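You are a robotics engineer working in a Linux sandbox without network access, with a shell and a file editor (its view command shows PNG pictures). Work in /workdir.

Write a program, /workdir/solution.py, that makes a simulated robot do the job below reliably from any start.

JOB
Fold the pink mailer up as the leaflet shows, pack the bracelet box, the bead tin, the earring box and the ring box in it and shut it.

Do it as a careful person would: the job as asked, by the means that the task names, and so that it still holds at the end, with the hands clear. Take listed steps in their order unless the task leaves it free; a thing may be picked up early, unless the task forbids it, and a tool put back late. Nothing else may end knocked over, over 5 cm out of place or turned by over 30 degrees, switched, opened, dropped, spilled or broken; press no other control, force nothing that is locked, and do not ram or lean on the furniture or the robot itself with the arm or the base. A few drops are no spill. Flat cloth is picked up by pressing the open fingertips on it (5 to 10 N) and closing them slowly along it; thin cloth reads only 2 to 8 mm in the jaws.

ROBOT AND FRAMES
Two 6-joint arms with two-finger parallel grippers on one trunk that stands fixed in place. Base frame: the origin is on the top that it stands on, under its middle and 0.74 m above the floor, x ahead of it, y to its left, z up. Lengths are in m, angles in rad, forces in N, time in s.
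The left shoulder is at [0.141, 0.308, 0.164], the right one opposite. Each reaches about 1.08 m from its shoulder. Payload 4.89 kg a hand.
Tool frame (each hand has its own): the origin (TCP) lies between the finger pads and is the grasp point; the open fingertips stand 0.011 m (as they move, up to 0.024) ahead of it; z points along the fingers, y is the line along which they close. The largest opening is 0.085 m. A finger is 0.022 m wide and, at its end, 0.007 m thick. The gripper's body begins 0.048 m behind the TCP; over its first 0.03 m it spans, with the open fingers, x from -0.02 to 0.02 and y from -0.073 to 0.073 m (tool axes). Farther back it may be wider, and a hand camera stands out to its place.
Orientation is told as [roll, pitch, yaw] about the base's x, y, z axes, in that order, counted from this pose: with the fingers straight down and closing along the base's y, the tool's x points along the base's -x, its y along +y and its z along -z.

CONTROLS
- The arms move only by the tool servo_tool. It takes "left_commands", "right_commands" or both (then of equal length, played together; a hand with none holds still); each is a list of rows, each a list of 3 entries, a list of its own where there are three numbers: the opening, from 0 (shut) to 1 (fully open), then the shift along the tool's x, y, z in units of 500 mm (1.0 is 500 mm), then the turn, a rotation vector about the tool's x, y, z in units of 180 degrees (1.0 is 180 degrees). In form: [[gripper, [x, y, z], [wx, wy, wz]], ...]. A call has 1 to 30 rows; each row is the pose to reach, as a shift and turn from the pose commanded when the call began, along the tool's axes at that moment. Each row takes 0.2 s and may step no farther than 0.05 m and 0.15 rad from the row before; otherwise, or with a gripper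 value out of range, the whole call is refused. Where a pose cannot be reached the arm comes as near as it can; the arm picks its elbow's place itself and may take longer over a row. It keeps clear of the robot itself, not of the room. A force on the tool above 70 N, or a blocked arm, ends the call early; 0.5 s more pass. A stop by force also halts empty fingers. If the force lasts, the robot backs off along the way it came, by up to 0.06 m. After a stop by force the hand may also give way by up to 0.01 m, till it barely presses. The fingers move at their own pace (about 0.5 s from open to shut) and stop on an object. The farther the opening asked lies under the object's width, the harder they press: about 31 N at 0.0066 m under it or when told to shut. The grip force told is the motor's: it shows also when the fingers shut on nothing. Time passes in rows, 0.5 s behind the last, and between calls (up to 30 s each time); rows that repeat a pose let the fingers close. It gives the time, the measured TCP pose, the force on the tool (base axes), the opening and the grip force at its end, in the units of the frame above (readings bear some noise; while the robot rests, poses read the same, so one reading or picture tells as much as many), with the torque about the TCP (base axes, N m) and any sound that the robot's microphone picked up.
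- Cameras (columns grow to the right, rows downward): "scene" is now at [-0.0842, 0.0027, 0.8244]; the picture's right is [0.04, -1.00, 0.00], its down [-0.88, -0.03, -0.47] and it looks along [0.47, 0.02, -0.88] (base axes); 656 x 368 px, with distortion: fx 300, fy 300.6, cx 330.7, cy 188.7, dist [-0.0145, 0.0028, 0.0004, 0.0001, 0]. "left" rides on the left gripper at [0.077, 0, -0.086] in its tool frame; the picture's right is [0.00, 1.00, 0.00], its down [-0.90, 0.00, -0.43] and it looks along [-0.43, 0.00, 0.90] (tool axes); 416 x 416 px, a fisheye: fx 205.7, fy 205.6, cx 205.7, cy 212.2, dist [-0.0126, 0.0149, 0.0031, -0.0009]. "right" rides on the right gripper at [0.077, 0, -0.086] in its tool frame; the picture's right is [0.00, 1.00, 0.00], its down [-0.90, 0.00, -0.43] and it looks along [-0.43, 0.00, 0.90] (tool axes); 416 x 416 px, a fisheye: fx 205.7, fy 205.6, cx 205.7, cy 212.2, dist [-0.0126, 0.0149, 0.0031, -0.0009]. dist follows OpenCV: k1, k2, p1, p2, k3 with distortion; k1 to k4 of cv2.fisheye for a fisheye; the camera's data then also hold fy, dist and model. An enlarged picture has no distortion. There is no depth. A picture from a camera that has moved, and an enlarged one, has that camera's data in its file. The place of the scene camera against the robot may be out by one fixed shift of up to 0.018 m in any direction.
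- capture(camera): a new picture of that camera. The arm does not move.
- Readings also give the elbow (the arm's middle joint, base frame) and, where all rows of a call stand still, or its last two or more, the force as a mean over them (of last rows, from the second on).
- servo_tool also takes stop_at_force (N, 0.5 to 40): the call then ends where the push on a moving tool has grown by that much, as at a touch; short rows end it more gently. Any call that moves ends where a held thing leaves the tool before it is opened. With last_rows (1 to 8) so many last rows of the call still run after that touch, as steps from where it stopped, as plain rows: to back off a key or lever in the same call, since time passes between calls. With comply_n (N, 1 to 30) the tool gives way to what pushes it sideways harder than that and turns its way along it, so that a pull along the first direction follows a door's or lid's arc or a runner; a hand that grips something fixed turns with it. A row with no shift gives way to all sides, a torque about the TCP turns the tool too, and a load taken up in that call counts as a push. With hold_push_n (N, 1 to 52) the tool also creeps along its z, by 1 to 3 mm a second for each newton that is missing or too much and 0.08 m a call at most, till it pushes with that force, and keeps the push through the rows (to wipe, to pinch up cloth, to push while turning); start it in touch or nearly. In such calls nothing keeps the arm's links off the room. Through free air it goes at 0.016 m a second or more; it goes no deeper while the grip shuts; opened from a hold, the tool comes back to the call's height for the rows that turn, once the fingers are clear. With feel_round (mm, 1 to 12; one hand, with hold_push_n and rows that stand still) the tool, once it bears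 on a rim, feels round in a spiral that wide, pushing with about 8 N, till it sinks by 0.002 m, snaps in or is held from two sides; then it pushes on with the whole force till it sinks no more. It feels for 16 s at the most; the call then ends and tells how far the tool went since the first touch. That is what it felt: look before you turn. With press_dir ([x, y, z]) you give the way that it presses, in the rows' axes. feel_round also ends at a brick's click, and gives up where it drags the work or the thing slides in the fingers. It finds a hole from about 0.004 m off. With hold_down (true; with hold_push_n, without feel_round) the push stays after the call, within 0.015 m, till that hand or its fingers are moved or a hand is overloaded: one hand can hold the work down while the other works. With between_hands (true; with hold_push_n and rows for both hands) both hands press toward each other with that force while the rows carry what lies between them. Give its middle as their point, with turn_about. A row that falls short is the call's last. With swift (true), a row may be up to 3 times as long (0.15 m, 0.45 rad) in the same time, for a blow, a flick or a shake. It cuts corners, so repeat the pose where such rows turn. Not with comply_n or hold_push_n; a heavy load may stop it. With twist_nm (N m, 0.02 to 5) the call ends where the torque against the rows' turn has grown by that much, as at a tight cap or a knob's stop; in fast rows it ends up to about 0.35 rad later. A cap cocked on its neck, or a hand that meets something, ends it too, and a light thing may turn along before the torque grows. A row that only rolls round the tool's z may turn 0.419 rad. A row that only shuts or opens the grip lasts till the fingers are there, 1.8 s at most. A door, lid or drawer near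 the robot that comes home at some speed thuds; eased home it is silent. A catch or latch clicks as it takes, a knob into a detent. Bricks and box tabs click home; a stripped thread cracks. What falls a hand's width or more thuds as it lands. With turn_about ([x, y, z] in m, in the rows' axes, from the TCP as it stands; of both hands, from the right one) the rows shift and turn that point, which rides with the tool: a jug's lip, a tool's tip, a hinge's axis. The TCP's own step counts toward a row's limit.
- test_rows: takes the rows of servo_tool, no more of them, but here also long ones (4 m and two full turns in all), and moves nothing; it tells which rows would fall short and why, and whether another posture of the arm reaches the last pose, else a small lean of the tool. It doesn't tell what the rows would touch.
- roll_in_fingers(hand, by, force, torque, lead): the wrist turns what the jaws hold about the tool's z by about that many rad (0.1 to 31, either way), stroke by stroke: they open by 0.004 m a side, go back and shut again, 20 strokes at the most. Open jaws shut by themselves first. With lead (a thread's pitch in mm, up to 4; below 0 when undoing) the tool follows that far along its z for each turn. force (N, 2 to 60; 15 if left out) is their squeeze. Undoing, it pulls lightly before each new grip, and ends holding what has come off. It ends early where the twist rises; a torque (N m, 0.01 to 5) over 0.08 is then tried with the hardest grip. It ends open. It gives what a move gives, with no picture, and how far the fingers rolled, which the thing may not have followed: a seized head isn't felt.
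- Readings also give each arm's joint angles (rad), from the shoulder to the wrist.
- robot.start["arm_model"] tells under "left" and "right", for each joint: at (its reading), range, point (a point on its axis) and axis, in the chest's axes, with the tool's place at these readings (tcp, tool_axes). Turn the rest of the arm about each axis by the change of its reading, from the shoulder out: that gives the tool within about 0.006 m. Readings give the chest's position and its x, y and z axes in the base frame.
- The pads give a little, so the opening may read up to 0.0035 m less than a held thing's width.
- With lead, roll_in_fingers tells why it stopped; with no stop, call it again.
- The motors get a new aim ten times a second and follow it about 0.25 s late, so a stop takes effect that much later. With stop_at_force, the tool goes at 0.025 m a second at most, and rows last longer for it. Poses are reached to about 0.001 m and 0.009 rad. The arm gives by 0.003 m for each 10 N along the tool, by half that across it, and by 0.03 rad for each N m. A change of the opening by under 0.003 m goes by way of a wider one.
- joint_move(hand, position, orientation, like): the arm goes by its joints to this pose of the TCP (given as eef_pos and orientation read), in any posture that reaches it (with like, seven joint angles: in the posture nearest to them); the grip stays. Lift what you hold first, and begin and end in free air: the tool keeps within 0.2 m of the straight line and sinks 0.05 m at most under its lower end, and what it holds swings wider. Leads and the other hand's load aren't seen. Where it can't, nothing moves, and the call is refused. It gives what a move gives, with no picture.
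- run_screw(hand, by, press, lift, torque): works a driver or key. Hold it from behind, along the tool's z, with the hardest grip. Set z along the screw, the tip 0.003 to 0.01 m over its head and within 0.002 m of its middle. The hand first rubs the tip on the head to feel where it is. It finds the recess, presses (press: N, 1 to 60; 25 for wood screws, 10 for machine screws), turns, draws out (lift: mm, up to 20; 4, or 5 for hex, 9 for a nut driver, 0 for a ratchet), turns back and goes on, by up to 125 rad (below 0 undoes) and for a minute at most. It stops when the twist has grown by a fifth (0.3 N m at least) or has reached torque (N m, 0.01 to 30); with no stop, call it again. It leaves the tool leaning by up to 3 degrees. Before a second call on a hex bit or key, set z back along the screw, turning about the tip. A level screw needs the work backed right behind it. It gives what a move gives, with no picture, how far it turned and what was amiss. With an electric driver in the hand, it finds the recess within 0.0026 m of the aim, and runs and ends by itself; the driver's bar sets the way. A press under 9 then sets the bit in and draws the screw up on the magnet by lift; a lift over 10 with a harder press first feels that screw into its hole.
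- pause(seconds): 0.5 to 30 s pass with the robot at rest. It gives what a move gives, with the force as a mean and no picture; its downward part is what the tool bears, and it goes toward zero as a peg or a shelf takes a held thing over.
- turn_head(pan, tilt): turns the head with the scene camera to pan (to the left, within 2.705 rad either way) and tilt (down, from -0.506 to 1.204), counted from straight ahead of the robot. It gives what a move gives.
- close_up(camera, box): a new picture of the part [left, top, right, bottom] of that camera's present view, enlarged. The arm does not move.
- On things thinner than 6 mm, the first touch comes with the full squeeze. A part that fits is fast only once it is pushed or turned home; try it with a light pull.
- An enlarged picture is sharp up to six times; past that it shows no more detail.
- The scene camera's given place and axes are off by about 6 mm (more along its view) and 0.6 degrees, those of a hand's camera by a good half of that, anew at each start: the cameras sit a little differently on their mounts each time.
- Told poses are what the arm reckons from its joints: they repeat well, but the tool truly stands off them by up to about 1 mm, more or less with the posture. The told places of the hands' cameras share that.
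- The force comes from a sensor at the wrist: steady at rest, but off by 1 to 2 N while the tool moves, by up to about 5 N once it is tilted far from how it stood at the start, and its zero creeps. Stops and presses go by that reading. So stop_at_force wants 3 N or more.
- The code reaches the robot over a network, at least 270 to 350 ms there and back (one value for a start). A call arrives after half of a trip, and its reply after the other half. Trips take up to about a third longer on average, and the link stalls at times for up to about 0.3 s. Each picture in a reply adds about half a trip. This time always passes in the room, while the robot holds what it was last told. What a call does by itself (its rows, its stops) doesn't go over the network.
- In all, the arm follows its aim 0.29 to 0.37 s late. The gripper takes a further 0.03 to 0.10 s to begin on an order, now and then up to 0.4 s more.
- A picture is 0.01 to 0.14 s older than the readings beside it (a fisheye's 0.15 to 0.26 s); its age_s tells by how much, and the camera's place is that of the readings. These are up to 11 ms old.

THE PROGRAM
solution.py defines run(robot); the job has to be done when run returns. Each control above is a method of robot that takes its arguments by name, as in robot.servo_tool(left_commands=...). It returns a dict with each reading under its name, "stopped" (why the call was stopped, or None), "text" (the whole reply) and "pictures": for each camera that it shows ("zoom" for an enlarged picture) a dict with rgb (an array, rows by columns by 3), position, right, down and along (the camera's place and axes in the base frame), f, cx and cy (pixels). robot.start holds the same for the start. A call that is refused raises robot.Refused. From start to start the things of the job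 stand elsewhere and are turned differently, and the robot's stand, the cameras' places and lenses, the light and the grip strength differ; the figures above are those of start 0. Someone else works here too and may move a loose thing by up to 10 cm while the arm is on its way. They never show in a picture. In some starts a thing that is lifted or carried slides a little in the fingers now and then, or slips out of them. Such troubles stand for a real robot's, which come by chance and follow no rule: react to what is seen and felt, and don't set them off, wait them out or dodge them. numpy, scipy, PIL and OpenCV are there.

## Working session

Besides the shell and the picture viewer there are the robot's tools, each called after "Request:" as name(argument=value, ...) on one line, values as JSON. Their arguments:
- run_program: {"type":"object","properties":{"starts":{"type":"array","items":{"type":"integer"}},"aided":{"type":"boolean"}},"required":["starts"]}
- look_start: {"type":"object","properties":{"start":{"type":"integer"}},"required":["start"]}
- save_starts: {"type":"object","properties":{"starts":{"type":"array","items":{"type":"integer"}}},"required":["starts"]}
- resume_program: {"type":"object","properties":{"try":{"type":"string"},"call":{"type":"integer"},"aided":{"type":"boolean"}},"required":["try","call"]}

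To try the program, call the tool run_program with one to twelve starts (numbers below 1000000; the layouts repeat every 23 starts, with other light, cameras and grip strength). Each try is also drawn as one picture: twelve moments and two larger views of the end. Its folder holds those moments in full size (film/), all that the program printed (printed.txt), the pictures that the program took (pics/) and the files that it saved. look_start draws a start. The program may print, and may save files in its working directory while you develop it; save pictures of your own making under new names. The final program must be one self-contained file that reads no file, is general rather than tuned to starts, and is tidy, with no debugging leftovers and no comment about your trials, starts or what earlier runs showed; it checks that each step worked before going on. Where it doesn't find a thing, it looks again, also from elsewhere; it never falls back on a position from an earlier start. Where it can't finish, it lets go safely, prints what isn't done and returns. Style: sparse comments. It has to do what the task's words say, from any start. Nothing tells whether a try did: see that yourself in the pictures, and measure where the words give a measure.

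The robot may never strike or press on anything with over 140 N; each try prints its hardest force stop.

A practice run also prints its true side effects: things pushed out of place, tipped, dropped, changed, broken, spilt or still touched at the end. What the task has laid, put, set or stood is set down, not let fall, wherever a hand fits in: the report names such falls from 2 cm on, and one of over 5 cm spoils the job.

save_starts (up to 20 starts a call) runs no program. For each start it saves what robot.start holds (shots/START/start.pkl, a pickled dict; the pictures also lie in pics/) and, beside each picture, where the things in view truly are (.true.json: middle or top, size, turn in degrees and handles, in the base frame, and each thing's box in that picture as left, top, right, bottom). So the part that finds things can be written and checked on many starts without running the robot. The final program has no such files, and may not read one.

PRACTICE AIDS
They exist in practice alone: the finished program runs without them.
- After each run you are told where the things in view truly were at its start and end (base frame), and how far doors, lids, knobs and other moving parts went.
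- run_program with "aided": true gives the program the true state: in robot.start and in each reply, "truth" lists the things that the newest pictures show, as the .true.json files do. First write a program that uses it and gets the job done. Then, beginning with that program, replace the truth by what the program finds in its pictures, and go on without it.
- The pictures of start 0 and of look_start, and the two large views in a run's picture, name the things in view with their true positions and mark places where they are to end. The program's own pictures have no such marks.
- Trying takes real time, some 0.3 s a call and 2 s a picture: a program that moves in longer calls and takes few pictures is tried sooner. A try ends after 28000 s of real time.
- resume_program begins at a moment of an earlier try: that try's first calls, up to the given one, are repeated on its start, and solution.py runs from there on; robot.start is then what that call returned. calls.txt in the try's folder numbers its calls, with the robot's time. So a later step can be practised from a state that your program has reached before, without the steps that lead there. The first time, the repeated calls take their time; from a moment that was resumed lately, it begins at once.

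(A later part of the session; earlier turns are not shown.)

```bash
cd /workdir; cut -c1-200 runs/041_start26/log.txt | head -150
```

```text
  2 t3/3/0 begin [0 0 0 0]  | l[471.5 -55.7 380. ] F[-0.1  0.9 -0.1] w85 r[ 461.8 -490.5  380.7] F[ 0.2 -0.4  0.1] w85
  3 t8/9/0 travel [0 0 0 0]  | l[155.8 682.8 359.4] F[ 0.2  0.6 -0.8] w85
  4 t11/16/0 travel [0 0 0 0]  | r[ 155.9 -683.4  359.4] F[ 0.2  0.1 -0.2] w85
  map tray [ 243.1 -273.3  197.1] error [ 2.1 -7.3  0.1]
  map leaflet [502.6 143.4 270. ] error [  6.6 -10.6  -0. ]
  8 t22/57/4 travel [-10 -2 1 0]  | l[ 22.4  54.2 208.4] F[-0.4  0.1 -0.1] w85
  10 t26/73/4 travel [-10 -2 1 0]  | l[ 10.   22.8 208.3] F[-0.   0.6 -0.1] w85
  12 t28/85/4 travel [-10 -2 1 0]  | l[ -69.6 -211.4  360. ] F[ 0.2 -0.5  0.2] w85
  14 t36/93/4 travel [-10 -2 1 0]  | r[ 40.5  84.7 201.2] F[ 0.1 -0.  -0.3] w85
  16 t39/106/4 travel [-10 -2 1 0]  | r[ 46.6  50.9 204.9] F[-0.4  0.  -0.9] w85
  map tray [ 240.4 -262.5  197.2] error [-0.6  3.5  0.2]
  map leaflet [500.  154.5 270.1] error [4.  0.5 0.1]
CALIBRATE 17 t39/119/6 place [ 40.2 150.1 276.7] error [-0.8  0.9  0.3] views [('s', 6), ('l', 9), ('l', 11), ('r', 15), ('r', 17)] met [1441. 1584. 1610. 1495. 1572.] missed [2. 9. 6. 5. 0.] doubt [0
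  mounts {'left': array([-0.9,  0.2, 10.6,  0.4,  0.3,  0.2]), 'right': array([-1.5, -1.4,  6.1, -0. , -0.2, -0.1]), 'scene': array([-10.9,   8.2,  -1.4,   0.4,   0. ,  -0.1])}
  19 t50/133/7 travel [-1 1 1 0]  | l[-515.5  176.8  359.7] F[0.1 0.4 0. ] w85
  21 t58/145/7 travel [-1 1 1 0]  | r[841.3  17.4 360.2] F[-0.2  0.  -0.4] w85
  spot scene 22 bracelet box [ 278.3 -381.2  106.2    5.8] error [ 2.3  0.8  1.2 -0.2]
  spot scene 22 bead tin [ 255.4 -309.1    0.     5.9] error [ 1.4 -0.1  0.  -0.1]
  spot scene 22 earring box [ 231.3 -232.6   24.     5.9] error [ 1.3 -0.6  3.  -0.1]
  spot scene 22 ring box [ 207.9 -156.7   13.7    5.9] error [ 0.9 -0.7  0.7 -0.1]
CHOOSE 22 t58/154/8 front wall room -20 None
SHOVE 22 t58/155/8 right [ 40.2 150.1 276.7] -> [ 34.2 201.8 276.7]
  24 t69/169/8 travel [-1 1 1 0]  | r[115.6 106.7  68.5] F[-0.9  1.8  0.3] w0
CONFIRM 25 t69/177/9 place [ 40.3 150.2 276.7] error [-0.7  0.8  0.3] views [('l', 9), ('l', 11), ('r', 15), ('r', 17), ('r', 25)] met [1581. 1613. 1495. 1574.  845.] missed [14.  6.  7.  0.  0.] doub
  26 t71/180/9 follow [-1 1 1 0]  | r[115.7  66.7  12. ] F[-0.7  1.3  0. ] w0
  27 t73/185/9 feel_table [-1 1 1 0]  | r[115.4  66.7   8. ] F[ 0.6 -0.3  8.5] w0
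  28 t74/187/9 follow [-1 1 1 0]  | r[148.5  66.5  12.9] F[-0.9  1.2 -0.1] w0
  29 t77/192/9 follow [-51 1 1 -1]  | r[90.7 66.4  6.6] F[-0.8  1.5  0.2] w0
  30 t78/197/9 follow [-51 1 1 -1]  | r[ 94.4 107.   69. ] F[-0.6  0.9 -0.8] w0
LOCATE 32 t78/217/9 place [ 34.9 199.7 276.2] error [-1.2  0.3 -0.2] views [('s', 31), ('r', 32)] met [1244.  694.] missed [0. 0.] doubt [0.2 0.3 0.1] | wrong  | true 
CHOOSE 32 t78/217/9 front wall room 11 ('left', 1, 2, 'Press')
  33 t82/221/9 travel [-1 0 1 -0]  | r[20.2 68.1 92.1] F[-0.2  0.5 -0.3] w0
  35 t90/235/11 travel [-1 0 1 -0]  | r[654.3 286.3 360.1] F[0.2 0.9 0. ] w0
  36 t93/239/11 travel [-1 0 1 -0]  | l[-181.1  376.6  359.7] F[-1.   0.2  0.7] w85
  37 t97/244/11 travel [-1 0 1 -0]  | l[  -0.8 -115.6   59.8] F[ 0.2 -0.3 -0.4] w52
  39 t103/253/11 travel [-1 0 1 -0]  | r[20.4 68.3 91.9] F[ 0.1  1.4 -0.5] w0
CONFIRM 41 t103/269/11 place [ 34.6 200.1 276.1] error [-0.9  0.5 -0.1] views [('s', 31), ('r', 32), ('l', 40), ('r', 41)] met [1244.  694.  422.  895.] missed [0. 0. 2. 3.] doubt [0.2 0.2 0.1] | wron
  42 t106/270/11 hold_down [-1 0 1 -0]  | r[ 1.2 35.8 12.1] F[-0.5  0.7 -0.2] w0
  43 t107/273/11 hold_down [-2 1 1 -0]  | r[-0.2 33.6  6.1] F[1.5 0.8 3.7] w0
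  45 t111/280/11 follow [-3 -0 1 -0]  | l[  -1.  -116.5    5.4] F[-0.2 -0.2  0.4] w52
  46 t112/283/11 feel_table [-3 -0 1 -0]  | l[  -0.7 -116.6    1.8] F[-2.1  0.1  8.1] w52
  47 t114/285/11 feel_edge [-3 -0 1 -0]  | l[  -1.  -134.2    3.9] F[-0.5 -0.7  0.5] w52
  48 t115/288/11 feel_edge [-3 -0 1 -0]  | l[  -1.  -134.2    0.6] F[-0.1  0.   0.5] w52
  49 t116/292/11 feel_edge [-3 -0 1 -0]  | l[  -0.8 -133.3    0.6] F[-0.4 -0.5  0. ] w52
  50 t117/293/11 feel_edge [-3 -0 1 -0]  | l[  -0.8 -132.4    0.8] F[-0.6 -0.2  0. ] w52
  51 t118/295/11 feel_edge [-3 -0 1 -0]  | l[  -0.6 -131.3    0.6] F[-0.8 -0.2  0.1] w52
  52 t119/297/11 feel_edge [-3 -0 1 -0]  | l[  -0.5 -130.8    0.6] F[-1.  -2.2  0.4] w52
  53 t120/299/11 feel_edge [-3 -0 1 -0]  | l[  -0.7 -130.3    1. ] F[ 1.2 -5.3  0. ] w51
  54 t124/307/11 follow [-3 -0 1 -0] f=49 | l[  -0.1 -105.8   35.7] F[ 1.5 -0.4 -1.9] w52
  55 t126/311/11 follow [-3 -0 1 -0] f=50 | l[   0.5 -104.3   36.5] F[ 0.2 -0.9  0.2] w51
  56 t129/317/11 follow [-4 -0 1 -0] f=146 rfe=-14 lfe=-14 | l[  0.  -26.6  23.4] F[ 1.5 -6.5  5.2] w52
  58 t140/337/11 follow [-4 -0 1 -0] f=88 rfe=-9 lfe=-9 | l[ -0.8 -81.9  95.8] F[ 0.5  0.9 -0.7] w52
  59 t142/341/11 let_go [-2 1 1 -0]  | r[19.7 66.6 82.7] F[-0.6  0.6 -0.4] w0
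LOCATE 62 t142/368/12 place [ 34.  201.3 276.3] error [-0.6  1.1 -0.3] views [('s', 60), ('l', 61), ('r', 62)] met [693. 683. 905.] missed [37.  7.  2.] doubt [0.2 0.3 0.1] | wrong lfe=5 | true f=88 r
CHOOSE 62 t142/369/12 back wall room -20 None
CARRY 62 t142/406/28 right 2 5 [ 34.  201.3 276.3] -> [ 94.  181.3 236.3]
  64 t166/429/29 travel [-1 1 1 -0]  | l[-130.2 -300.3  360.1] F[-0.2 -0.5 -0.5] w52
  65 t169/432/29 travel [-1 1 1 -0]  | r[-39.  -56.9  99.4] F[0.4 0.6 1.1] w34
CONFIRM 66 t169/438/29 place [ 34.1 201.2 276.3] error [-0.7  1.  -0.3] views [('s', 60), ('l', 61), ('r', 62), ('r', 66)] met [730. 689. 906. 887.] missed [ 0.  0.  2. 12.] doubt [0.2 0.3 0.1] | wron
  67 t171/440/29 take_wall [-1 1 1 -0]  | r[-30.1 -57.8  29.3] F[ 0.5 -0.3  1.1] w34
  68 t174/443/29 grip [-2 -1 1 -0] f=90 | r[-30.9 -56.3  29.9] F[ 1.  -0.   0.9] w2
  69 t176/450/29 carry [26 57 1 -40] lfe=-50 | r[-32.9  33.5  30.2] F[0.5 0.1 1.4] w2
  70 t178/455/29 let_go [4 -1 1 2] f=88 lfe=-31 | r[-30.1 -56.5  29.3] F[-0.   0.2  1.3] w30
  71 t179/457/29 let_go [4 -1 1 2]  | r[-38.6 -55.9  99. ] F[-0.3 -0.6  0.2] w30
LOCATE 73 t179/467/29 place [ 90.8 177.  238.3] error [-1.  -0.3 -0.3] views [('s', 72), ('r', 73)] met [743. 982.] missed [ 1. 14.] doubt [0.4 0.4 0.1] | wrong lfe=21 | true f=88 rfe=-9 lfe=-31
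VISION BAD angle ('front ear', -1)
CHOOSE 73 t179/468/30 back wall room 15 ('right', 7, 8, 'Press')
  74 t186/475/30 travel [-1 -0 1 -0]  | r[106.3 562.2 359.5] F[-0.2  0.1  0.7] w30
  75 t189/479/30 travel [-1 -0 1 -0]  | l[ 54.  -34.1  94. ] F[1.  0.3 1.1] w0
  76 t193/486/30 travel [-1 -0 1 -0]  | r[-24.4 283.   60.5] F[0.4 0.8 1.1] w51
CONFIRM 78 t193/511/30 place [ 91.  177.  238.3] error [-0.9 -0.5 -0.3] views [('s', 72), ('r', 73), ('l', 77), ('r', 78)] met [744. 987. 876. 757.] missed [ 0. 12.  1.  2.] doubt [0.2 0.3 0.1] | wron
  79 t196/513/30 hold_down [-1 -1 1 -0]  | l[ 36.5 -15.7  10.7] F[0.5 0.5 0.8] w0
  80 t197/516/30 hold_down [-1 -1 1 -0]  | l[ 35.4 -14.3   4.3] F[2.7 0.2 3.7] w0
  82 t200/523/30 follow [-1 -1 1 -0] f=84 lfe=-34 | r[-24.2 282.6   5.5] F[ 0.8 -0.1  0.9] w51
  83 t202/529/30 feel_table [-1 -1 1 -0]  | r[-24.6 282.7   1.8] F[ 1.8 -1.1  6.7] w51
  84 t203/532/30 feel_edge [-1 -1 1 -0]  | r[-24.4 300.9   4.6] F[ 0.1 -0.3  0. ] w51
  85 t205/534/30 feel_edge [-1 -1 1 -0]  | r[-24.7 300.9   1.2] F[-0.2  0.1  0.6] w51
  86 t206/537/30 feel_edge [-1 -1 1 -0]  | r[-24.9 299.6   1.2] F[-0.2 -0.   0.3] w51
  87 t207/539/30 feel_edge [-1 -1 1 -0]  | r[-24.4 298.6   1.1] F[-0.2  0.3  0.7] w51
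  88 t208/541/30 feel_edge [-1 -1 1 -0]  | r[-23.9 297.7   1.2] F[0.2 0.7 0.4] w51
  89 t209/543/30 feel_edge [-1 -1 1 -0]  | r[-24.5 297.    1.2] F[-0.1  2.9  0.5] w51
  90 t213/551/30 follow [-1 -1 1 -0] t=4 l=8 b=6 | r[-25.4 286.8  36.6] F[-0.4  1.  -0.8] w51
  91 t216/561/30 follow [-1 0 1 -0] l=14 b=35 | r[-25.1 218.8 149.4] F[-1.1  1.4 -0.5] w51
  92 t218/566/30 follow [-1 0 1 -0] l=12 b=63 | r[-24.6 131.5 197.8] F[-0.4  1.  -0.7] w51
  93 t220/570/30 follow [-1 0 1 -0] b=86 | r[-24.3  55.3 201.1] F[-1.1  1.4  0.3] w51
  94 t223/578/30 follow [-1 0 1 -0] l=-2 b=104 | r[-25.   53.1  40.2] F[-1.6  2.4  1. ] w51
  95 t224/581/30 follow [-1 0 1 -0] l=-21 b=119 | r[-24.9  41.2  35.4] F[-1.3  5.3  2.1] w51
  96 t227/590/30 follow [-2 -2 1 2] l=-60 rbe=-8 b=142 lbe=-8 | r[-25.1  12.3  33.7] F[-1.  11.9  2.3] w52
  98 t240/618/30 follow [-2 -4 1 2] t=1 l=-30 rbe=-1 b=76 | r[-24.7 190.4  54.3] F[-1.4  0.1 -0.5] w51
  99 t241/622/30 let_go [-2 -4 1 2]  | l[ 53.6 -32.4  87.9] F[-0.3  0.9 -0.8] w0
LOCATE 102 t241/645/31 place [ 88.7 179.4 240.6] error [-0.6  0.  -0.6] views [('s', 100), ('l', 101), ('r', 102)] met [782. 749. 493.] missed [ 2. 51.  0.] doubt [0.3 0.4 0.1] | wrong  | true l=-30 b
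CHOOSE 102 t241/645/31 right back ear room -20 None
CARRY 102 t241/650/36 right 2 6 [ 88.7 179.4 240.6] -> [168.7 139.4 290.6]
  103 t251/662/36 travel [-1 0 1 0] lbe=-0 | l[ 124.2 -230.9  360.1] F[ 0.2 -0.2 -0.4] w0
  104 t256/675/36 travel [-1 0 1 0] lfe=-30 | r[-38.3 -56.9  98.9] F[0.1 0.4 0.4] w34
CONFIRM 105 t256/683/36 place [ 88.7 179.2 240.7] error [-0.8 -0.1  0.3] views [('s', 100), ('l', 101), ('r', 102), ('r', 105)] met [782. 748. 494. 629.] missed [ 2. 53.  0.  2.] doubt [0.2 0.3 0.1] |
  106 t259/686/36 take_wall [-1 -0 1 0]  | r[-29.6 -60.3  29.6] F[-0.   0.7  1.2] w34
  107 t261/690/36 grip [-0 -1 1 -1] b=73 f=90 | r[-30.2 -56.6  29.8] F[0.  0.6 0.5] w2
  108 t264/698/36 carry [-5 88 1 50]  | r[18.9 30.1 29.7] F[-0.8  0.5  1.4] w2
  109 t266/701/36 let_go [-1 -0 1 0] f=88 | r[-30.4 -56.3  29.5] F[0.4 0.5 0.6] w30
  110 t267/706/36 let_go [-1 -0 1 0]  | r[-38.3 -56.5  98.9] F[ 1.3 -0.3  0.4] w30
LOCATE 112 t267/722/37 place [168.1 139.  290.6] error [-1.   0.2  0.4] views [('s', 111), ('r', 112)] met [765. 762.] missed [0. 3.] doubt [0.3 0.3 0.1] | wrong  | true l=-30 b=73 f=88 rfe=-9 lfe=-30
CHOOSE 112 t267/723/37 right back ear room 25 ('right', 0, 3, 'Pinch')
  113 t274/730/37 travel [-1 0 1 0]  | r[ 184.8 -435.   359.7] F[0.4 0.5 0.5] w30
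  114 t277/732/37 travel [-1 0 1 0]  | l[-30.7 -56.4  98.7] F[-0.4 -0.2 -0.2] w34
  115 t282/737/37 travel [-1 0 1 0]  | r[196.9  87.8  62.5] F[-0.2  0.2 -0.3] w0
CONFIRM 117 t282/754/38 place [167.9 139.2 290.6] error [-0.7  0.3  0.4] views [('s', 111), ('r', 112), ('l', 116), ('r', 117)] met [763. 763. 742. 737.] missed [ 1.  3. 20.  3.] doubt [0.2 0.2 0.1] |
  118 t285/756/38 take_wall [-1 0 1 0]  | l[-30.  -57.6  29. ] F[-0.4 -0.3  0. ] w34
  119 t287/759/38 grip [-1 -1 1 0] f=90 | l[-29.5 -56.5  29.4] F[-0.3 -0.3 -0.2] w2
  120 t289/763/38 follow [-1 -1 1 0]  | r[125.5  85.5  15.5] F[ 0.8  0.7 -0.8] w0
  121 t292/772/38 follow [-1 -1 1 0] rbe=146 | r[53.6 27.3 15.6] F[ 1.4 -0.8 -0.3] w0
  123 t304/798/38 follow [-1 -1 1 0] rbe=86 b=69 | r[94.2 -3.7 97.2] F[ 0.2 -0.8 -0.4] w0
  124 t306/801/38 let_go [-1 -1 1 0] f=88 | l[-29.9 -56.5  28.9] F[-0.7 -0.1 -0.3] w30
  125 t307/803/38 let_go [-1 -1 1 0]  | l[-30.6 -56.3  99.1] F[-0.7 -0.5 -1.3] w30
LOCATE 128 t307/829/39 place [167.1 138.7 291. ] error [-1.3  0.4  0. ] views [('s', 126), ('l', 127), ('r', 128)] met [689. 727. 921.] missed [3. 0. 0.] doubt [0.2 0.2 0.1] | wrong  | true rbe=86 b=6
CHOOSE 128 t307/830/39 right front ear room 18 ('right', 1, 3, 'Pinch')
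  129 t311/832/39 travel [-1 0 1 0]  | l[-30.5 -56.3  98.7] F[-1.3  0.1  0.3] w34
  130 t315/838/39 travel [-1 0 1 0]  | r[178.2 -88.8  72.1] F[ 0.2  0.5 -0.2] w0
CONFIRM 132 t315/856/39 place [167.  138.6 290.9] error [-1.3  0.5  0.1] views [('s', 126), ('l', 127), ('r', 128), ('l', 131), ('r', 132)] met [689. 725. 921. 711. 855.] missed [3. 0. 0. 2. 0.] doubt
  133 t318/859/39 take_wall [-1 1 1 0]  | l[-30.1 -57.7  29.5] F[-0.5 -0.2  1. ] w34
  134 t321/865/39 grip [-1 -1 1 0] f=90 | l[-29.5 -55.9  29.5] F[-0.7 -0.9  0.1] w2
  135 t323/869/39 follow [-0 0 1 0]  | r[126.  -86.7  14.6] F[ 0.6  0.1 -0.5] w0
  136 t326/878/39 follow [-1 -1 1 0] rfe=148 | r[ 53.4 -23.3  14.9] F[ 0.9 -0.  -0.4] w0
  138 t338/905/39 follow [-1 -1 1 0] rfe=88 | r[ 97.4 -26.8 100.8] F[ 0.2 -0.1 -0.9] w0
  139 t339/907/39 let_go [-1 -1 1 0] f=88 | l[-29.7 -56.   29. ] F[ 0.2 -0.3  0.1] w30
  140 t341/909/39 let_go [-1 -1 1 0]  | l[-30.1 -56.1  99.3] F[-0.3  0.  -1.2] w30
LOCATE 143 t341/935/40 place [166.3 138.  290.9] error [-1.   0.1  0.1] views [('s', 141), ('l', 142), ('r', 143)] met [ 752.  724. 1007.] missed [1. 1. 2.] doubt [0.2 0.2 0.1] | wrong  | true rbe=86 
CHOOSE 143 t341/935/40 left back ear room -20 None
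CARRY 143 t341/939/45 right 2 18 [166.3 138.  290.9] -> [206.3 158.  120.9]
  144 t350/946/45 travel [-1 0 1 0]  | l[-166.3 -300.4  360.5] F[-0.5  0.4 -1.1] w30
  145 t354/950/45 travel [-1 0 1 0]  | r[-38.9 -56.4  98.6] F[ 0.7 -0.1  0. ] w34
CONFIRM 146 t354/962/45 place [166.2 138.1 290.9] error [-0.9  0.1  0.1] views [('s', 141), ('l', 142), ('r', 143), ('r', 146)] met [ 752.  725. 1007.  724.] missed [1. 1. 2. 3.] doubt [0.2 0.2 0.1] |
  147 t357/964/45 take_wall [-1 0 1 0]  | r[-30.3 -57.6  30. ] F[ 1.1 -0.1  0.9] w34
  148 t359/967/45 grip [-1 -1 1 0] f=90 | r[-29.7 -56.7  29.7] F[ 0.4 -0.   0.5] w2
  150 t368/986/45 carry [-4 44 1 -170]  | r[ 15.1 104.5  30. ] F[ 0.1  0.2 -0.1] w2
  151 t370/990/45 let_go [0 0 1 0] f=88 | r[-29.7 -55.7  29.2] F[-0.2 -0.3 -0.2] w30
  152 t371/992/45 let_go [0 0 1 0] l=-31 | r[-38.2 -55.1  99.2] F[-0.2  0.  -0.6] w30
LOCATE 155 t371/1013/46 place [206.6 157.1 120.8] error [1.1 0.1 0.2] views [('s', 153), ('l', 154), ('r', 155)] met [1725. 1321.  720.] missed [9. 0. 4.] doubt [0.2 0.2 0.1] | wrong  | true l=-31 rbe
CHOOSE 155 t371/1013/46 left back ear room 22 ('right', 0, 2, 'Pinch')
  156 t377/1020/46 travel [1 0 1 0]  | r[-259.5  134.5  359.9] F[-0.4 -0.3  0.1] w30
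  157 t381/1025/46 travel [1 0 1 0]  | l[ 30.  -55.9  99.4] F[0.4 0.2 0.3] w34
  158 t386/1030/46 travel [1 0 1 0]  | r[-196.5   88.8   62.1] F[-0.6  0.1 -0.5] w0
CONFIRM 160 t386/1046/46 place [206.2 157.3 120.8] error [ 0.7 -0.2  0.2] views [('s', 153), ('l', 154), ('r', 155), ('l', 159), ('r', 160)] met [1725. 1320.  719.  705.  711.] missed [ 9.  0.  4. 46.
  161 t389/1048/47 take_wall [1 -0 1 0]  | l[ 30.1 -56.8  29.3] F[1.  0.1 0.1] w34
  162 t391/1052/47 grip [-0 0 1 0] f=90 | l[ 29.6 -55.7  29.7] F[ 2.3 -0.3  2.5] w2
  163 t393/1056/47 follow [-0 0 1 0]  | r[-124.7   86.1   15.4] F[-0.3  0.2 -1.4] w0
  164 t396/1068/47 follow [-0 0 1 0] b=75 lbe=147 | r[-53.6  28.3  15.2] F[-0.3 -1.5 -0.4] w0
  166 t408/1097/47 follow [-0 0 1 0] b=68 lbe=86 | r[-93.9  -2.8  96.7] F[ 0.1 -0.8 -0.6] w0
  167 t410/1100/47 let_go [-0 0 1 0] f=88 | l[ 29.7 -55.6  28.9] F[0.7 0.2 0.2] w30
  168 t412/1102/47 let_go [-0 0 1 0]  | l[ 30.  -55.2  98.9] F[ 1.5  0.9 -0.7] w30
```

```bash
cd /workdir; cat src/e_plan.py; cat src/b_mailer.py
```

```text
# Where the mailer has to lie for a piece of work, and how it gets there.

FIXED_BALLS = np.vstack([POST_BALLS[:18], *PEDESTAL.values()])
FIXED_RADII = np.concatenate([POST_RADII[:3] + 9, POST_RADII[3:18] + 3, PEDESTAL_RADII, PEDESTAL_RADII])
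PARKS = {hand: [Pose((radius, 0, 360), tool(160)).placed((*ARM_BASE[:2], turn)).mirrored(1, s) for turn, radius in (
    (0, 330), (0, 480), (25, 500), (-35, 330), (-25, 480), (-70, 280), (-110, 280), (-138, 300), (-138, 400),
    (60, 330), (135, 330), (160, 360))]
    for hand, s in zip(HANDS, (-1, 1))}
ASIDE, REGRIP, LIFTED = 5, 400, 115


def spread(points, places):
    return (rz(places[:, 2])[:, None] @ points[..., None])[..., 0] + (places * (1, 1, 0))[:, None]


def rim(shapes):
    points = np.vstack([dense(outline, 30) for shape in shapes for outline in outlines(shape).values()])
    outward = np.argsort(-np.hypot(points[:, 0], points[:, 1]))
    return points[outward[np.unique(np.round(points[outward] / 22 + (0, 0, 0.35)), axis=0, return_index=True)[1]]]


def thinned(poses):
    kept = poses[:1]
    for pose in poses[1:-1]:
        if max(np.linalg.norm(pose.tip - kept[-1].tip), np.abs(pose.R - kept[-1].R).max() * 350) > 30:
            kept.append(pose)
    return kept + poses[1:][-1:]


def past_shoulders(points):
    """For each row of points, the room that they leave to the shoulders as these turn."""
    out = np.hypot(points[..., 0] - ARM_BASE[0], np.abs(points[..., 1]) + ARM_BASE[1])
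    return np.hypot(np.maximum(out - 158, 0), points[..., 2] - ARM_BASE[2]).min(-1) - 72


class Planner:
    def __init__(self, clutter, table, things):
        """clutter: points on what stands on the table. table: its sides, as rows of (nx, ny, offset) with n inward."""
        self.clutter, self.table, self.things = clutter, table, things
        self.handicap = collections.Counter()
        self.update()

    def update(self):
        self.points = np.vstack([self.clutter] + [thing.points() for thing in self.things if thing.at is not None])
        self.cloud = Cloud(self.points)

    def inside_table(self, points):
        return (points[..., :2] @ self.table[:, :2].T - self.table[:, 2]).min((-1, -2))

    def card_room(self, shapes, places, sliding=False, play=0):
        points = rim(shapes)
        points = points[sliding | (points[:, 2] > 8) | (np.abs(points[:, :2]).max(1) < 60)]
        berth = 8 + sin(play) * np.hypot(points[:, 0], points[:, 1])
        room = self.inside_table(spread(np.array(rectangle(-70, 70, -56, 56)) @ np.eye(3)[:2], places))
        raised = points[:, 2] > 8
        for part in np.array_split(np.arange(len(places)), len(places) // 400 + 1):
            part = part[room[part] > -20]
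            P = spread(points, places[part])
            room[part] = np.minimum(room[part], self.cloud.room(P, berth))
            if raised.any():
                room[part] = np.minimum(room[part], 3 * gaps(P[:, raised], np.zeros(raised.sum()), FIXED_BALLS, FIXED_RADII))
        return room

    def arm_room(self, hand, poses, places, card):
        """For each place, the arm's least room at these poses, its joint angles and its balls."""
        R = rz(places[:, 2])[:, None] @ np.array([p.R for p in poses])
        q = inverse(hand, spread(np.array([p.tcp for p in poses]), places).reshape(-1, 3), R.reshape(-1, 3, 3))
        B = balls(hand, q, np.tile([p.opening for p in poses], len(places)))
        room = np.fmin(own_room(hand, q, B), self.cloud.room(B[:, OUTBOARD:], RADII[OUTBOARD:]) - 3)
        q, B = q.reshape(len(places), -1, 6), B.reshape(len(places), len(poses), -1, 3)
        room = room.reshape(len(places), -1).min(1)
        ok = room > -20
        local = (B[ok, :, :LINKS] - (places[ok] * (1, 1, 0))[:, None, None]) @ rz(places[ok, 2])[:, None]
        room[ok] = np.minimum(room[ok], card.room(local, RADII[:LINKS]).min(1) - 6)
        return room, q, B

    def rate_packing(self, thing, shape, places):
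        """For each place, the best room for fetching and putting, and the (hand, pick, pitch) that gives it."""
        card = Cloud(rim([shape]))
        others = Cloud(np.vstack([t.points() for t in self.things if t is not thing and t.at is not None]
                                   + [self.clutter[self.clutter[:, 2] > thing.at[3] + thing.grip - 2]]))
        limit = np.minimum(self.card_room([shape], places), 25)
        best, choice = np.full(len(places), -20.), [None] * len(places)
        for hand, pitch in ((hand, pitch) for pitch in (8, 0, 20, 32) for hand in HANDS):
            put = thing.put(pitch)
            room = np.minimum(limit, self.arm_room(hand, [put, put.at(LIFTED)], places, card)[0]) - self.handicap[thing.name, hand, pitch]
            for pick in thing.picks(pitch):
                q = joints(hand, [pick, pick.at(LIFTED)])
                B = balls(hand, q, pick.opening)
                fetch = min(own_room(hand, q, B).min(), others.room(B[0, OUTBOARD:], RADII[OUTBOARD:]) + 12)
                i = np.flatnonzero(np.minimum(room, fetch) > best + 2)
                local = (B - (places[i] * (1, 1, 0))[:, None, None]) @ rz(places[i, 2])[:, None]
                both = np.minimum(np.minimum(room[i], fetch), card.room(local).min(1) - 8)
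                for k in np.flatnonzero(both > best[i] + 2):
                    best[i[k]], choice[i[k]] = both[k], (hand, pick, pitch)
        return best, choice

    def rate(self, task, shape, places, hands=HANDS):
        """For each place, the best room for the task and the (hand, way, hold) that gives it."""
        if isinstance(task, Packing):
            return self.rate_packing(task.thing, shape, places)
        shapes = [shape] + [{**shape, **s} for s in task.shapes]
        card = functools.cache(lambda *during: Cloud(rim(shapes[slice(*during)])))
        limit = np.minimum(self.card_room(shapes, places), 25)
        best, choice = np.full(len(places), -20.), [None] * len(places)
        for hand in hands:
            todo = np.flatnonzero(limit > best)
            if not len(todo):
                break
            holding = [self.arm_room(OTHER[hand], hold.poses, places[todo], card(0, None)) for hold in task.holds]
            cap = np.minimum(limit[todo], np.max([h[0] for h in holding], 0))
            for w, way in enumerate(task.ways):
                room, B = cap.copy(), []
                if way.strokes[1].kind == 'edge':
                    room = np.minimum(room, self.inside_table(spread(way.poses[0].tip[None], places[todo])) + 30)
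                i = np.flatnonzero(room > best[todo] + 2)
                roll = np.zeros((len(i), 0))
                ends = [Stroke(0, [way.poses[k]], None, way.strokes[k].during) for k in (0, -1)]
                for stroke in ends + sorted(way.strokes, key=lambda s: len(s.poses)):
                    if len(i):
                        found = self.arm_room(hand, thinned(stroke.poses), places[todo[i]], card(*stroke.during))
                        room[i] = np.minimum(room[i], found[0])
                        roll = np.column_stack([roll, found[1][..., 5]])
                        keep = (room[i] > best[todo[i]] + 2) & (np.ptp(roll, axis=1) < 200)
                        i, roll, B = i[keep], roll[keep], [b[keep] for b in B + [found[2]]]
                for h, (hold, (held, _, H)) in enumerate(zip(task.holds, holding)) if len(i) else ():
                    both = np.minimum(room[i], held[i])
                    for n, part in enumerate(B):
                        k = np.flatnonzero(both > best[todo[i]] + 2)
                        both[k] = np.minimum(both[k], room_between(part[k], H[i[k], :2 if n < 2 else 1]).min(1))
                    both -= self.handicap[task.name, hand, 'way', w] + self.handicap[task.name, hand, 'hold', h]
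                    for k in np.flatnonzero(both > best[todo[i]] + 2):
                        best[todo[i[k]]], choice[todo[i[k]]] = both[k], (hand, way, hold)
        return best, choice

    def tried(self, task, choice):
        """A second try at the task is to be made in another way, if one has about as much room."""
        if isinstance(task, Packing):
            self.handicap[task.name, choice[0], choice[2]] += 8
        else:
            self.handicap[task.name, choice[0], 'way', task.ways.index(choice[1])] += 5
            self.handicap[task.name, choice[0], 'hold', task.holds.index(choice[2])] += 5

    def carries(self, shape, place):
        """Places that the mailer can be slid to: the places, their costs, and a function that gives the legs of the way."""
        size = np.array([29, 29, 45])
        index = grid(*map(np.arange, size))
        places = place + (index - size // 2) * (20, 20, 10)
        home = len(places) // 2
        room = np.full(len(places), -999.)
        near = (np.hypot(*(places - place)[:, :2].T) < 285) & (np.hypot(places[:, 0], places[:, 1]) > 100) & (places[:, 0] > -20)
        room[near] = self.card_room([shape], places[near], True, 1.7)
        room[home] = max(room[home], -20)
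        free = np.flatnonzero(room >= np.minimum(3, room[home] - 4 + 3 * np.abs(index - size // 2).max(1)))
        places, room, start, n = places[free], room[free], np.searchsorted(free, home), len(free)
        a, b = cKDTree(index[free]).query_pairs(1.01, np.inf, output_type='ndarray').T
        length = np.linalg.norm((places[a] - places[b]) * (1, 1, 2), axis=1)
        holders, card, edges = [(hand, grip) for hand in HANDS for grip in GRIPS], Cloud(rim([shape])), []
        for k, (hand, grip) in enumerate(holders, 1):
            pose = grip.pose.opened(34)
            arm, q, _ = self.arm_room(hand, [pose], places, card)
            tight = np.minimum(arm, np.maximum(room, 0) + 3)
            ok = (np.minimum(arm[a], arm[b]) >= 1) & (np.abs(q[a, 0, 5] - q[b, 0, 5]) < 90)
            weight = length * (1 + 2 * np.clip(1 - np.minimum(tight[a], tight[b]) / 20, 0, 1))
            edges.append((weight[ok], a[ok] + k * n, b[ok] + k * n))
            ends = np.flatnonzero(arm >= 1)
            ends = ends[self.arm_room(hand, [pose.back(70)], places[ends], card)[0] >= 1]
            edges.append((np.full(len(ends), REGRIP / 2), ends, ends + k * n))
        weight, a, b = map(np.concatenate, zip(*edges))
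        cost, before = sparse.csgraph.dijkstra(sparse.coo_matrix((weight, (a, b)), 2 * [n * (len(holders) + 1)]), False, start, True)

        def legs(i):
            nodes = [i]
            while nodes[0] != start:
                nodes.insert(0, before[nodes[0]])
            return [(*holders[k - 1], places[np.array(list(run)) % n]) for k, run in itertools.groupby(nodes, lambda j: j // n) if k]

        cost[start] = np.inf
        return places, cost[:n], legs

    def new_place(self, steps, shape, place):
        """The legs of a carry to a near place that suits the first task and as many of the next ones as it can.
        None if no place is better than the present one."""
        first = steps[0][0]
        places, cost, legs = self.carries(shape, place)
        order = np.argsort(cost)[:np.isfinite(cost).sum()]
        good, room = order[:0], np.full(len(places), 25.)
        for part in np.array_split(order, len(order) // 400 + 1):
            room[part] = self.rate(first, shape, places[part])[0]
            good = np.append(good, part[room[part] > -18])
            if (room[good] > 8).sum() > 150 or (room[good] > 6).any() and cost[part[-1]] > cost[order[0]] + 600:
                break
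        if not len(good):
            return None
        good = good[room[good] > min(room[good].max() - 6, -4)]
        count, left, later = np.zeros(len(places)), good, dict(shape)
        for step in steps:
            suits = np.array([self.rate(task, later, places[left])[0] > 5 for task in step])
            count[left] += suits.sum(0)
            left = left[suits.all(0)]
            if not len(left):
                break
            for task in step:
                later.update(task.after)
        shoulders = np.clip(past_shoulders(spread(rim([shape, {**shape, **first.after}]), places[good])), -15, 0)
        best = good[np.argmax(25 * np.minimum(room[good], 14) + 90 * count[good] - 0.5 * cost[good] + 10 * shoulders)]
        *way, (hand, grip, path) = legs(best)
        if room[best] < 12:
            near = places[best] + grid(*3 * [(0, -1, 1, -2, 2)]) * (6, 6, 2.5)
            holding = self.arm_room(hand, [grip.pose.opened(34)], near, Cloud(rim([shape])))[0]
            sliding = np.minimum(holding, self.card_room([shape], near, True))
            rooms = np.where(sliding >= min(1, sliding[0]), np.minimum(self.rate(first, shape, near)[0], 14), -99)
            path[-1], room[best] = near[np.argmax(rooms)], rooms.max()
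        return way + [(hand, grip, path)] if room[best] > self.rate(first, shape, place[None])[0][0] + 2 or room[best] > 2 else None

    def shove(self, task, shape, place):
        """The hand and the way that push the flat mailer to where the task has most room, or None."""
        steps = np.array([s * by for by in range(4, 84, 4) for s in (1, -1)])
        places = np.array([(*to_base((-by, 0, 0), place)[:2], place[2]) for by in steps])
        lying = self.card_room([{}], np.vstack([places, place]), True)
        room = np.minimum(self.rate(task, shape, places)[0], np.where(lying[:-1] > min(0, lying[-1] - 3), 25, -20))
        card = Cloud(rim([{}]))
        for i in np.argsort(0.02 * np.abs(steps) - np.minimum(room, 12))[:(room > 0).sum()]:
            ways = [shove_way(camera, lean, abs(steps[i])).mirrored(np.sign(steps[i])) for camera in (90, -90) for lean in (20, 35)]
            rooms = {(hand, way): self.arm_room(hand, way.poses, place[None], card)[0][0] for hand in HANDS for way in ways}
            if max(rooms.values()) > -5:
                return *max(rooms, key=rooms.get), places[i]
        return None


# The mailer, in its own frame: x to its right, y toward the lid.

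CARD = 1.7


def rectangle(x0, x1, y0, y1):
    return [(x0, y0), (x1, y0), (x1, y1), (x0, y1)]


def level(outline, z):
    return np.column_stack([outline, np.full(len(outline), z)])


def dense(outline, spacing=5):
    outline = np.array(outline, float)
    return np.vstack([line(a, b, spacing)[:-1] for a, b in zip(outline, np.roll(outline, -1, 0))])


def cut_blank():
    """name: (parent, outline, a point of the crease, its direction), parents first."""
    ear = [(83.5, 57.4), (131, 57.6), (135, 62), (135, 100), (110, 114), (83.5, 116.5)]
    wing = [(78, 120), (88, 122), (97, 127), (108, 136), (120, 149), (131, 167), (131, 204.5), (78, 223)]
    tuck = [(-73, 227.6), (73, 227.6), (73, 268), (68, 279), (57, 284.6), (-57, 284.6), (-68, 279), (-73, 268)]
    notch = [(10.5 * cos(a), 10.5 * sin(a) - 117.7) for a in range(0, 181, 30)]
    front = [(-83.5, -56), (83.5, -56), (83.5, -117.7)] + notch + [(-83.5, -117.7)]
    panels = {'base': (None, rectangle(-85.8, 85.8, -56, 56), (0, 0), X),
              'front': ('base', front, (0, -56), -X),
              'back': ('base', rectangle(-83.5, 83.5, 56, 118), (0, 56), X),
              'lid': ('back', rectangle(-78, 78, 118, 227.6), (0, 118), X),
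              'tuck': ('lid', tuck, (0, 227.6), X)}
    for s in (1, -1):
        for name, parent, outline, x in (
                ('front ear', 'front', [(x, -y) for x, y in ear], 83.5), ('back ear', 'back', ear, 83.5),
                ('wing', 'lid', wing, 78), ('outer', 'base', rectangle(85.8, 147.8, -56.6, 56.6), 85.8),
                ('top', ('outer', s), rectangle(147.8, 152.8, -54.5, 54.5), 147.8),
                ('inner', ('top', s), [(152.8, -54.5), (213.7, -52), (213.7, 52), (152.8, 54.5)], 152.8)):
            panels[name, s] = (parent, [(s * x, y) for x, y in outline], (s * x, 0), -s * Y)
    return panels


PANELS = cut_blank()


def panel_frames(angles):
    frames = {None: (np.eye(3), Z * 0.9)}
    for name, (parent, _, point, axis) in PANELS.items():
        R, t = frames[parent]
        turn = cv2.Rodrigues(np.radians(angles.get(name, 0)) * axis)[0]
        point = np.append(point, 0)
        frames[name] = (R @ turn, t + R @ (point - turn @ point))
    return frames


def outlines(angles):
    frames = panel_frames(angles)
    return {name: np.array(PANELS[name][1]) @ frames[name][0][:, :2].T + frames[name][1] for name in PANELS}


def filled(outline, spacing=14):
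    outline = np.array(outline, np.float32)
    inner = grid(*map(np.arange, outline.min(0), outline.max(0), (spacing, spacing)))
    return np.vstack([dense(outline, spacing)] + [p for p in inner if cv2.pointPolygonTest(outline, tuple(map(float, p)), True) > 4])


PANEL_POINTS = {name: filled(panel[1]) for name, panel in PANELS.items()}


def surface(angles):
    frames = panel_frames(angles)
    return np.vstack([points @ frames[name][0][:, :2].T + frames[name][1] for name, points in PANEL_POINTS.items()])
```

```bash
cd /workdir; for r in 47 30 33 41 28 40; do echo == $r; grep -n -A9 "^CARRY" runs/041_start$r/log.txt | head -11 | grep -E "CARRY|carry|let_go" | cut -c1-150; done; cat dev/show.py; ls runs/041_start26/pics | head -30
```

```text
== 47
54:CARRY 60 t141/363/23 right 2 3 [ 58.6 179.  257.2] -> [ 98.6 179.  237.2]
60-  66 t170/408/23 carry [-10 39 1 -19] lfe=-44 | r[-56.   -4.   29.2] F[ 0.2 -0.6  1. ] w2
61-  67 t172/411/23 let_go [2 -1 1 2] f=88 lfe=-26 | r[-29.7 -56.6  28.6] F[-0.1 -0.3 -0.3] w30
62-  68 t174/414/23 let_go [2 -1 1 2]  | r[-38.2 -56.5  98.2] F[-0.2 -0.2 -0.4] w30
== 30
57:CARRY 62 t144/396/19 right 2 4 [ 29.4 208.  281.9] -> [ 55.4 188.  246.9]
63-  69 t173/434/19 carry [25 21 1 -35] lfe=-51 | r[-32.2  -7.7  29.8] F[-1.5 -1.6  0.8] w2
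64-  70 t175/437/19 let_go [10 -5 1 4] f=87 lfe=-24 | r[-29.8 -56.7  29.1] F[-0.7 -0.6 -0.3] w30
65-  71 t176/440/19 let_go [10 -5 1 4]  | r[-39.  -56.   99.6] F[-0.6 -0.1  0.2] w30
== 33
52:CARRY 57 t138/401/23 left 6 6 [ 32.9 214.5 287.4] -> [ 58.9 194.5 237.4]
57-  62 t165/439/23 carry [27 21 1 -50] lfe=-84 | l[  3.6 -39.8  29. ] F[-1.   0.1  3.4] w2
58-  63 t167/443/23 let_go [18 1 1 6] f=86 lfe=-48 | l[ 29.9 -55.8  28.5] F[0.4 0.1 0.3] w30
59-  64 t168/446/23 let_go [18 1 1 6]  | l[ 38.  -56.1  98.1] F[ 0.4 -0.   0.4] w30
== 41
53:CARRY 59 t139/399/24 left 6 7 [ 43.4 224.4 299.1] -> [ 83.4 184.4 236.6]
58-  64 t170/445/24 carry [54 14 1 -63] lfe=-74 | l[ 18.  -37.3  29.3] F[ 0.2 -0.7  0.2] w2
59-  65 t171/450/24 let_go [10 0 1 2] lfe=-36 f=87 | l[ 29.9 -56.5  28.8] F[ 0.2 -0.3  0.7] w30
60-  66 t173/452/24 let_go [10 0 1 2]  | l[ 38.3 -56.8  98.3] F[-0.2 -0.2  0.1] w30
== 28
53:CARRY 57 t134/365/31 left 6 4 [100.1 186.7 268.1] -> [ 80.1 186.7 235.6]
58-  62 t169/430/32 carry [0 -20 1 -32]  | l[ -4.2 -83.5  29.1] F[-2.1  0.1  3.4] w2
59-  63 t171/434/32 let_go [1 0 1 0] f=87 | l[ 30.4 -56.   28.2] F[-0.3 -0.4  0.3] w30
60-  64 t172/440/32 let_go [1 0 1 0]  | l[ 38.2 -56.7  98.1] F[-0.7 -0.  -0.5] w30
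== 40
54:CARRY 60 t141/389/27 left 6 3 [ 86.3 174.9 257.2] -> [ 66.3 188.9 237.2]
59-  65 t171/433/27 carry [-9 -23 1 -20] lfe=5 | l[ -0.5 -85.6  29.1] F[1.6 0.1 1.2] w2
60-  66 t173/436/27 let_go [2 4 1 -1] f=83 lfe=3 | l[ 29.7 -56.1  28.5] F[1.3 0.6 0.7] w30
61-  67 t174/438/27 let_go [3 4 1 -0]  | l[ 38.2 -56.6  99. ] F[ 0.9 -0.3  0.3] w30
"""dev/py dev/show.py run n n n ... -> /tmp/m.png"""
from vt import *
R=Run(sys.argv[1]); ims=[]
for n in sys.argv[2:]:
    n=int(n); n=min(R.views,key=lambda k:abs(k-n)); im=R.rgb(n); k=520/max(im.shape[:2]); im=cv2.resize(im,None,fx=k,fy=k,interpolation=cv2.INTER_AREA if k<1 else cv2.INTER_CUBIC)
    pad=np.zeros((520,520,3),np.uint8); pad[:im.shape[0],:im.shape[1]]=im; cv2.putText(pad,'%d %s'%(n,R.views[n]['camera']),(5,18),0,.6,(255,255,0),2); ims.append(pad)
while len(ims)%3 and len(ims)>3: ims.append(0*pad)
Image.fromarray(np.vstack([np.hstack(ims[i:i+3]) for i in range(0,len(ims),3)])).save('/tmp/m.png')
000_left.json
000_left.png
000_right.json
000_right.png
000_scene.json
000_scene.png
006_scene.json
006_scene.png
007_zoom.json
007_zoom.png
011_left.json
011_left.png
014_left.json
014_left.png
019_right.json
019_right.png
022_right.json
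022_right.png
029_zoom.json
029_zoom.png
033_right.json
033_right.png
041_zoom.json
041_zoom.png
042_right.json
042_right.png
054_left.json
054_left.png
055_right.json
055_right.png
```

```bash
cd /workdir; dev/py dev/show.py 041_start26 60 61 62 72 73 77; cat src/a_geometry.py | sed -n 120,272p
```

```text
    def toward(self, other, u):
        turn = cv2.Rodrigues(u * rotvec(self.R.T @ other.R))[0]
        return Pose(self.tip + u * (other.tip - self.tip), self.R @ turn,
                    self.opening + u * (other.opening - self.opening))


def to_base(points, place):
    return np.asarray(points, float) @ rz(place[2]).T + (place[0], place[1], 0)


def to_local(points, place):
    return (np.asarray(points, float) - (place[0], place[1], 0)) @ rz(place[2])


def line(a, b, spacing):
    a, b = np.asarray(a, float), np.asarray(b, float)
    return np.linspace(a, b, int(np.ceil(np.linalg.norm(b - a) / spacing)) + 1)


def in_steps(poses, step, turn=8):
    """The poses after the first, with more between them."""
    out = []
    for a, b in zip(poses, poses[1:]):
        angle = np.degrees(np.linalg.norm(rotvec(a.R.T @ b.R)))
        way = max(np.linalg.norm(b.tip - a.tip), np.linalg.norm(b.tcp - a.tcp) * min(1, step / 40))
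        n = int(np.ceil(max(way / step, angle / turn, abs(b.opening - a.opening) / min(30, 1.5 * step), 0.5) - 1e-6))
        out += [a.toward(b, i / n) for i in range(1, n + 1)]
    return out


# The arms. The left one mirrors the right.

ARM_BASE = np.array([60., -420., 164.])
TOOL_ZERO = np.array([[-1., 0, 0], [0, 0, 1], [0, 1, 0]])
JOINT_MIN = np.array([-170, -95, 2, -66, 15, -175])
JOINT_MAX = np.array([170, 112, 164, 273, 165, 175])


def links(hand, q):
    """Points along the arm and the axes of its links, for rows of joint angles."""
    R1 = rz(q[:, 0])
    upper, lower = (R1 @ ry(q[:, 1]))[..., 2], (R1 @ ry(q[:, 1] + q[:, 2]))[..., 2]
    R4 = R1 @ ry(q[:, 1] + q[:, 2] - q[:, 3])
    R = R4 @ rx(-q[:, 4]) @ ry(q[:, 5]) @ TOOL_ZERO
    side, cross = R1[..., 1], R4[..., 0]
    shoulder = ARM_BASE + 138 * side
    elbow = ARM_BASE + 7 * side + 425 * upper
    forearm = elbow + 392 * lower
    wrist = forearm + 127 * side + 100 * cross
    parts = [shoulder, elbow, forearm, wrist, side, upper, lower, cross]
    if hand == 'left':
        return [p * FLIP_Y for p in parts] + [FLIP_Y[:, None] * R * FLIP_Y]
    return parts + [R]


def forward(hand, q, opening):
    parts = links(hand, q)
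    return [Pose(wrist + (242 + tip_ahead(w)) * R[:, 2], R, w)
            for wrist, R, w in zip(parts[3], parts[-1], np.broadcast_to(opening, len(q)))]


def inverse(hand, tcp, R):
    """Rows of joint angles with the elbow up; nan where a pose is out of reach."""
    if hand == 'left':
        tcp, R = tcp * FLIP_Y, FLIP_Y[:, None] * R * FLIP_Y
    w = tcp - 242 * R[..., 2] - ARM_BASE
    with np.errstate(invalid='ignore'):
        out = np.sqrt(w[:, 0] ** 2 + w[:, 1] ** 2 - 134 ** 2)
        q1 = wrap(atan2(w[:, 1], w[:, 0]) - atan2(134, out))
        R = rz(-q1) @ R
        q5 = np.degrees(np.arccos(np.clip(R[:, 1, 2], -1, 1)))
        pitch = atan2(-R[:, 0, 2], -R[:, 2, 2])
        a, b = out - 100 * cos(pitch), w[:, 2] + 100 * sin(pitch)
        q3 = np.degrees(np.arccos((a * a + b * b - 425 ** 2 - 392 ** 2) / (2 * 425 * 392)))
    q2 = atan2(a, b) - atan2(392 * sin(q3), 425 + 392 * cos(q3))
    E = rx(q5) @ ry(-pitch) @ R @ TOOL_ZERO.T
    return np.stack([q1, q2, q3, q2 + q3 - pitch, q5, atan2(E[:, 0, 2], E[:, 0, 0])], -1)


def joints(hand, poses):
    return inverse(hand, np.array([p.tcp for p in poses]), np.array([p.R for p in poses]))


# Balls that fill an arm: (place along the link, radius).
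SHOULDER = [(-60, 62), (-20, 62), (20, 62)]
UPPER_ARM = [(s, 52) for s in range(70, 400, 50)]
ELBOW = [(20, 57), (80, 57), (140, 57)]
FOREARM = [(s, 41) for s in range(60, 380, 40)]
WRIST_1 = [(s, 42) for s in (-20, 15, 50, 85, 120)]
WRIST_2 = [(-122, 42), (-78, 42), (-38, 42)]
BARREL = [(s, 41) for s in (-20, 10, 45, 80, 110, 135)]
MOUNTS = [((-38, 0, -96), 22), ((80, 0, -96), 22), ((52, 0, -110), 12), ((0, 20, -65), 22), ((0, -20, -65), 22)]
FINGER = [(4, 8, 11), (5, 24, 12), (16, 46, 17)]
ARM_BALLS = SHOULDER + UPPER_ARM + ELBOW + FOREARM + WRIST_1 + WRIST_2 + BARREL
RADII = np.array([b[-1] for b in ARM_BALLS + MOUNTS] + 2 * [18] + 2 * [f[-1] for f in FINGER], float)
INBOARD = len(SHOULDER + UPPER_ARM)
OUTBOARD = len(SHOULDER + UPPER_ARM + ELBOW + FOREARM + WRIST_1)
LINKS = len(ARM_BALLS) - len(BARREL)
GRIPPER = len(ARM_BALLS) - 3
FINGERS = len(RADII) - 2 * len(FINGER)


def balls(hand, q, opening):
    shoulder, elbow, forearm, wrist, side, upper, lower, cross, R = links(hand, q)
    w = np.broadcast_to(opening, len(q))[:, None]
    along, across = R[..., 2], R[..., 1]
    tcp = wrist + 242 * along
    out = [start + s * way for group, start, way in (
        (SHOULDER, shoulder, side), (UPPER_ARM, shoulder, upper), (ELBOW, elbow, side), (FOREARM, elbow, lower),
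        (WRIST_1, forearm, side), (WRIST_2, wrist, cross), (BARREL, wrist, along)) for s, _ in group]
    out += [tcp + R @ np.array(p, float) for p, _ in MOUNTS]
    out += [tcp + s * (45 + 0.15 * w) * across - 55 * along for s in (1, -1)]
    out += [tcp + s * (w / 2 + y) * across + (tip_ahead(w) - z) * along for s in (1, -1) for y, z, _ in FINGER]
    return np.stack(out, 1)


def gaps(a, radii_a, b, radii_b):
    """For each row, the least gap between two sets of balls."""
    a, b = np.float32(a), np.float32(b)
    square = (a * a).sum(-1)[..., :, None] + (b * b).sum(-1)[..., None, :] - 2 * a @ np.swapaxes(b, -1, -2)
    return (np.sqrt(np.abs(square)) - np.float32(radii_a[:, None] + radii_b)).min((-1, -2))


class Cloud:
    """Points to keep clear of. A grid tells which of them is the nearest."""

    def __init__(self, points, cell=12):
        self.points, self.cell, self.low = points, cell, points.min(0) - 90
        owner = np.full(np.int_((points.max(0) + 90 - self.low) / cell), -1, np.int32)
        owner[tuple(np.int_((points - self.low) / cell).T)] = np.arange(len(points))
        self.nearest = owner[tuple(ndimage.distance_transform_edt(owner < 0, return_distances=False, return_indices=True))]

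    def room(self, B, radii=RADII):
        """For each row of balls, the least gap to the points."""
        cells = np.nan_to_num((B - self.low) / self.cell).astype(int)
        away = B - self.points[self.nearest.ravel()[np.ravel_multi_index(np.moveaxis(cells, -1, 0), self.nearest.shape, 'clip')]]
        return (np.sqrt(np.einsum('...i,...i', away, away)) - radii).min(-1)


def grid(*ranges):
    return np.stack(np.meshgrid(*ranges, indexing='ij'), -1).reshape(-1, len(ranges))


POST = [(line((0, 0, 10), (0, 0, 40), 15), 47), (line((-50, 0, 80), (50, 0, 80), 20), 28),
        (line((20, 0, 100), (-130, 0, 800), 25), 26), (line((-100, 0, 820), (-84, 0, 824), 20), 55)]
POST_BALLS = np.vstack([p for p, _ in POST])
POST_RADII = np.concatenate([np.full(len(p), r, float) for p, r in POST])
ROUND = (rz(np.arange(120) * 137.5) @ ry(np.degrees(np.arccos(np.linspace(-1, 1, 120)))))[..., 2]
POST_SKIN = Cloud((POST_BALLS[:, None] + POST_RADII[:, None, None] * ROUND).reshape(-1, 3), 6)
PEDESTAL = {hand: line((60, y, 20), (60, y, 184), 45) for hand, y in zip(HANDS, (420, -420))}
PEDESTAL_RADII = np.array([75., 62, 62, 62, 62])
WORKSPACE = np.array([[-400, -820], [750, 820]])
```

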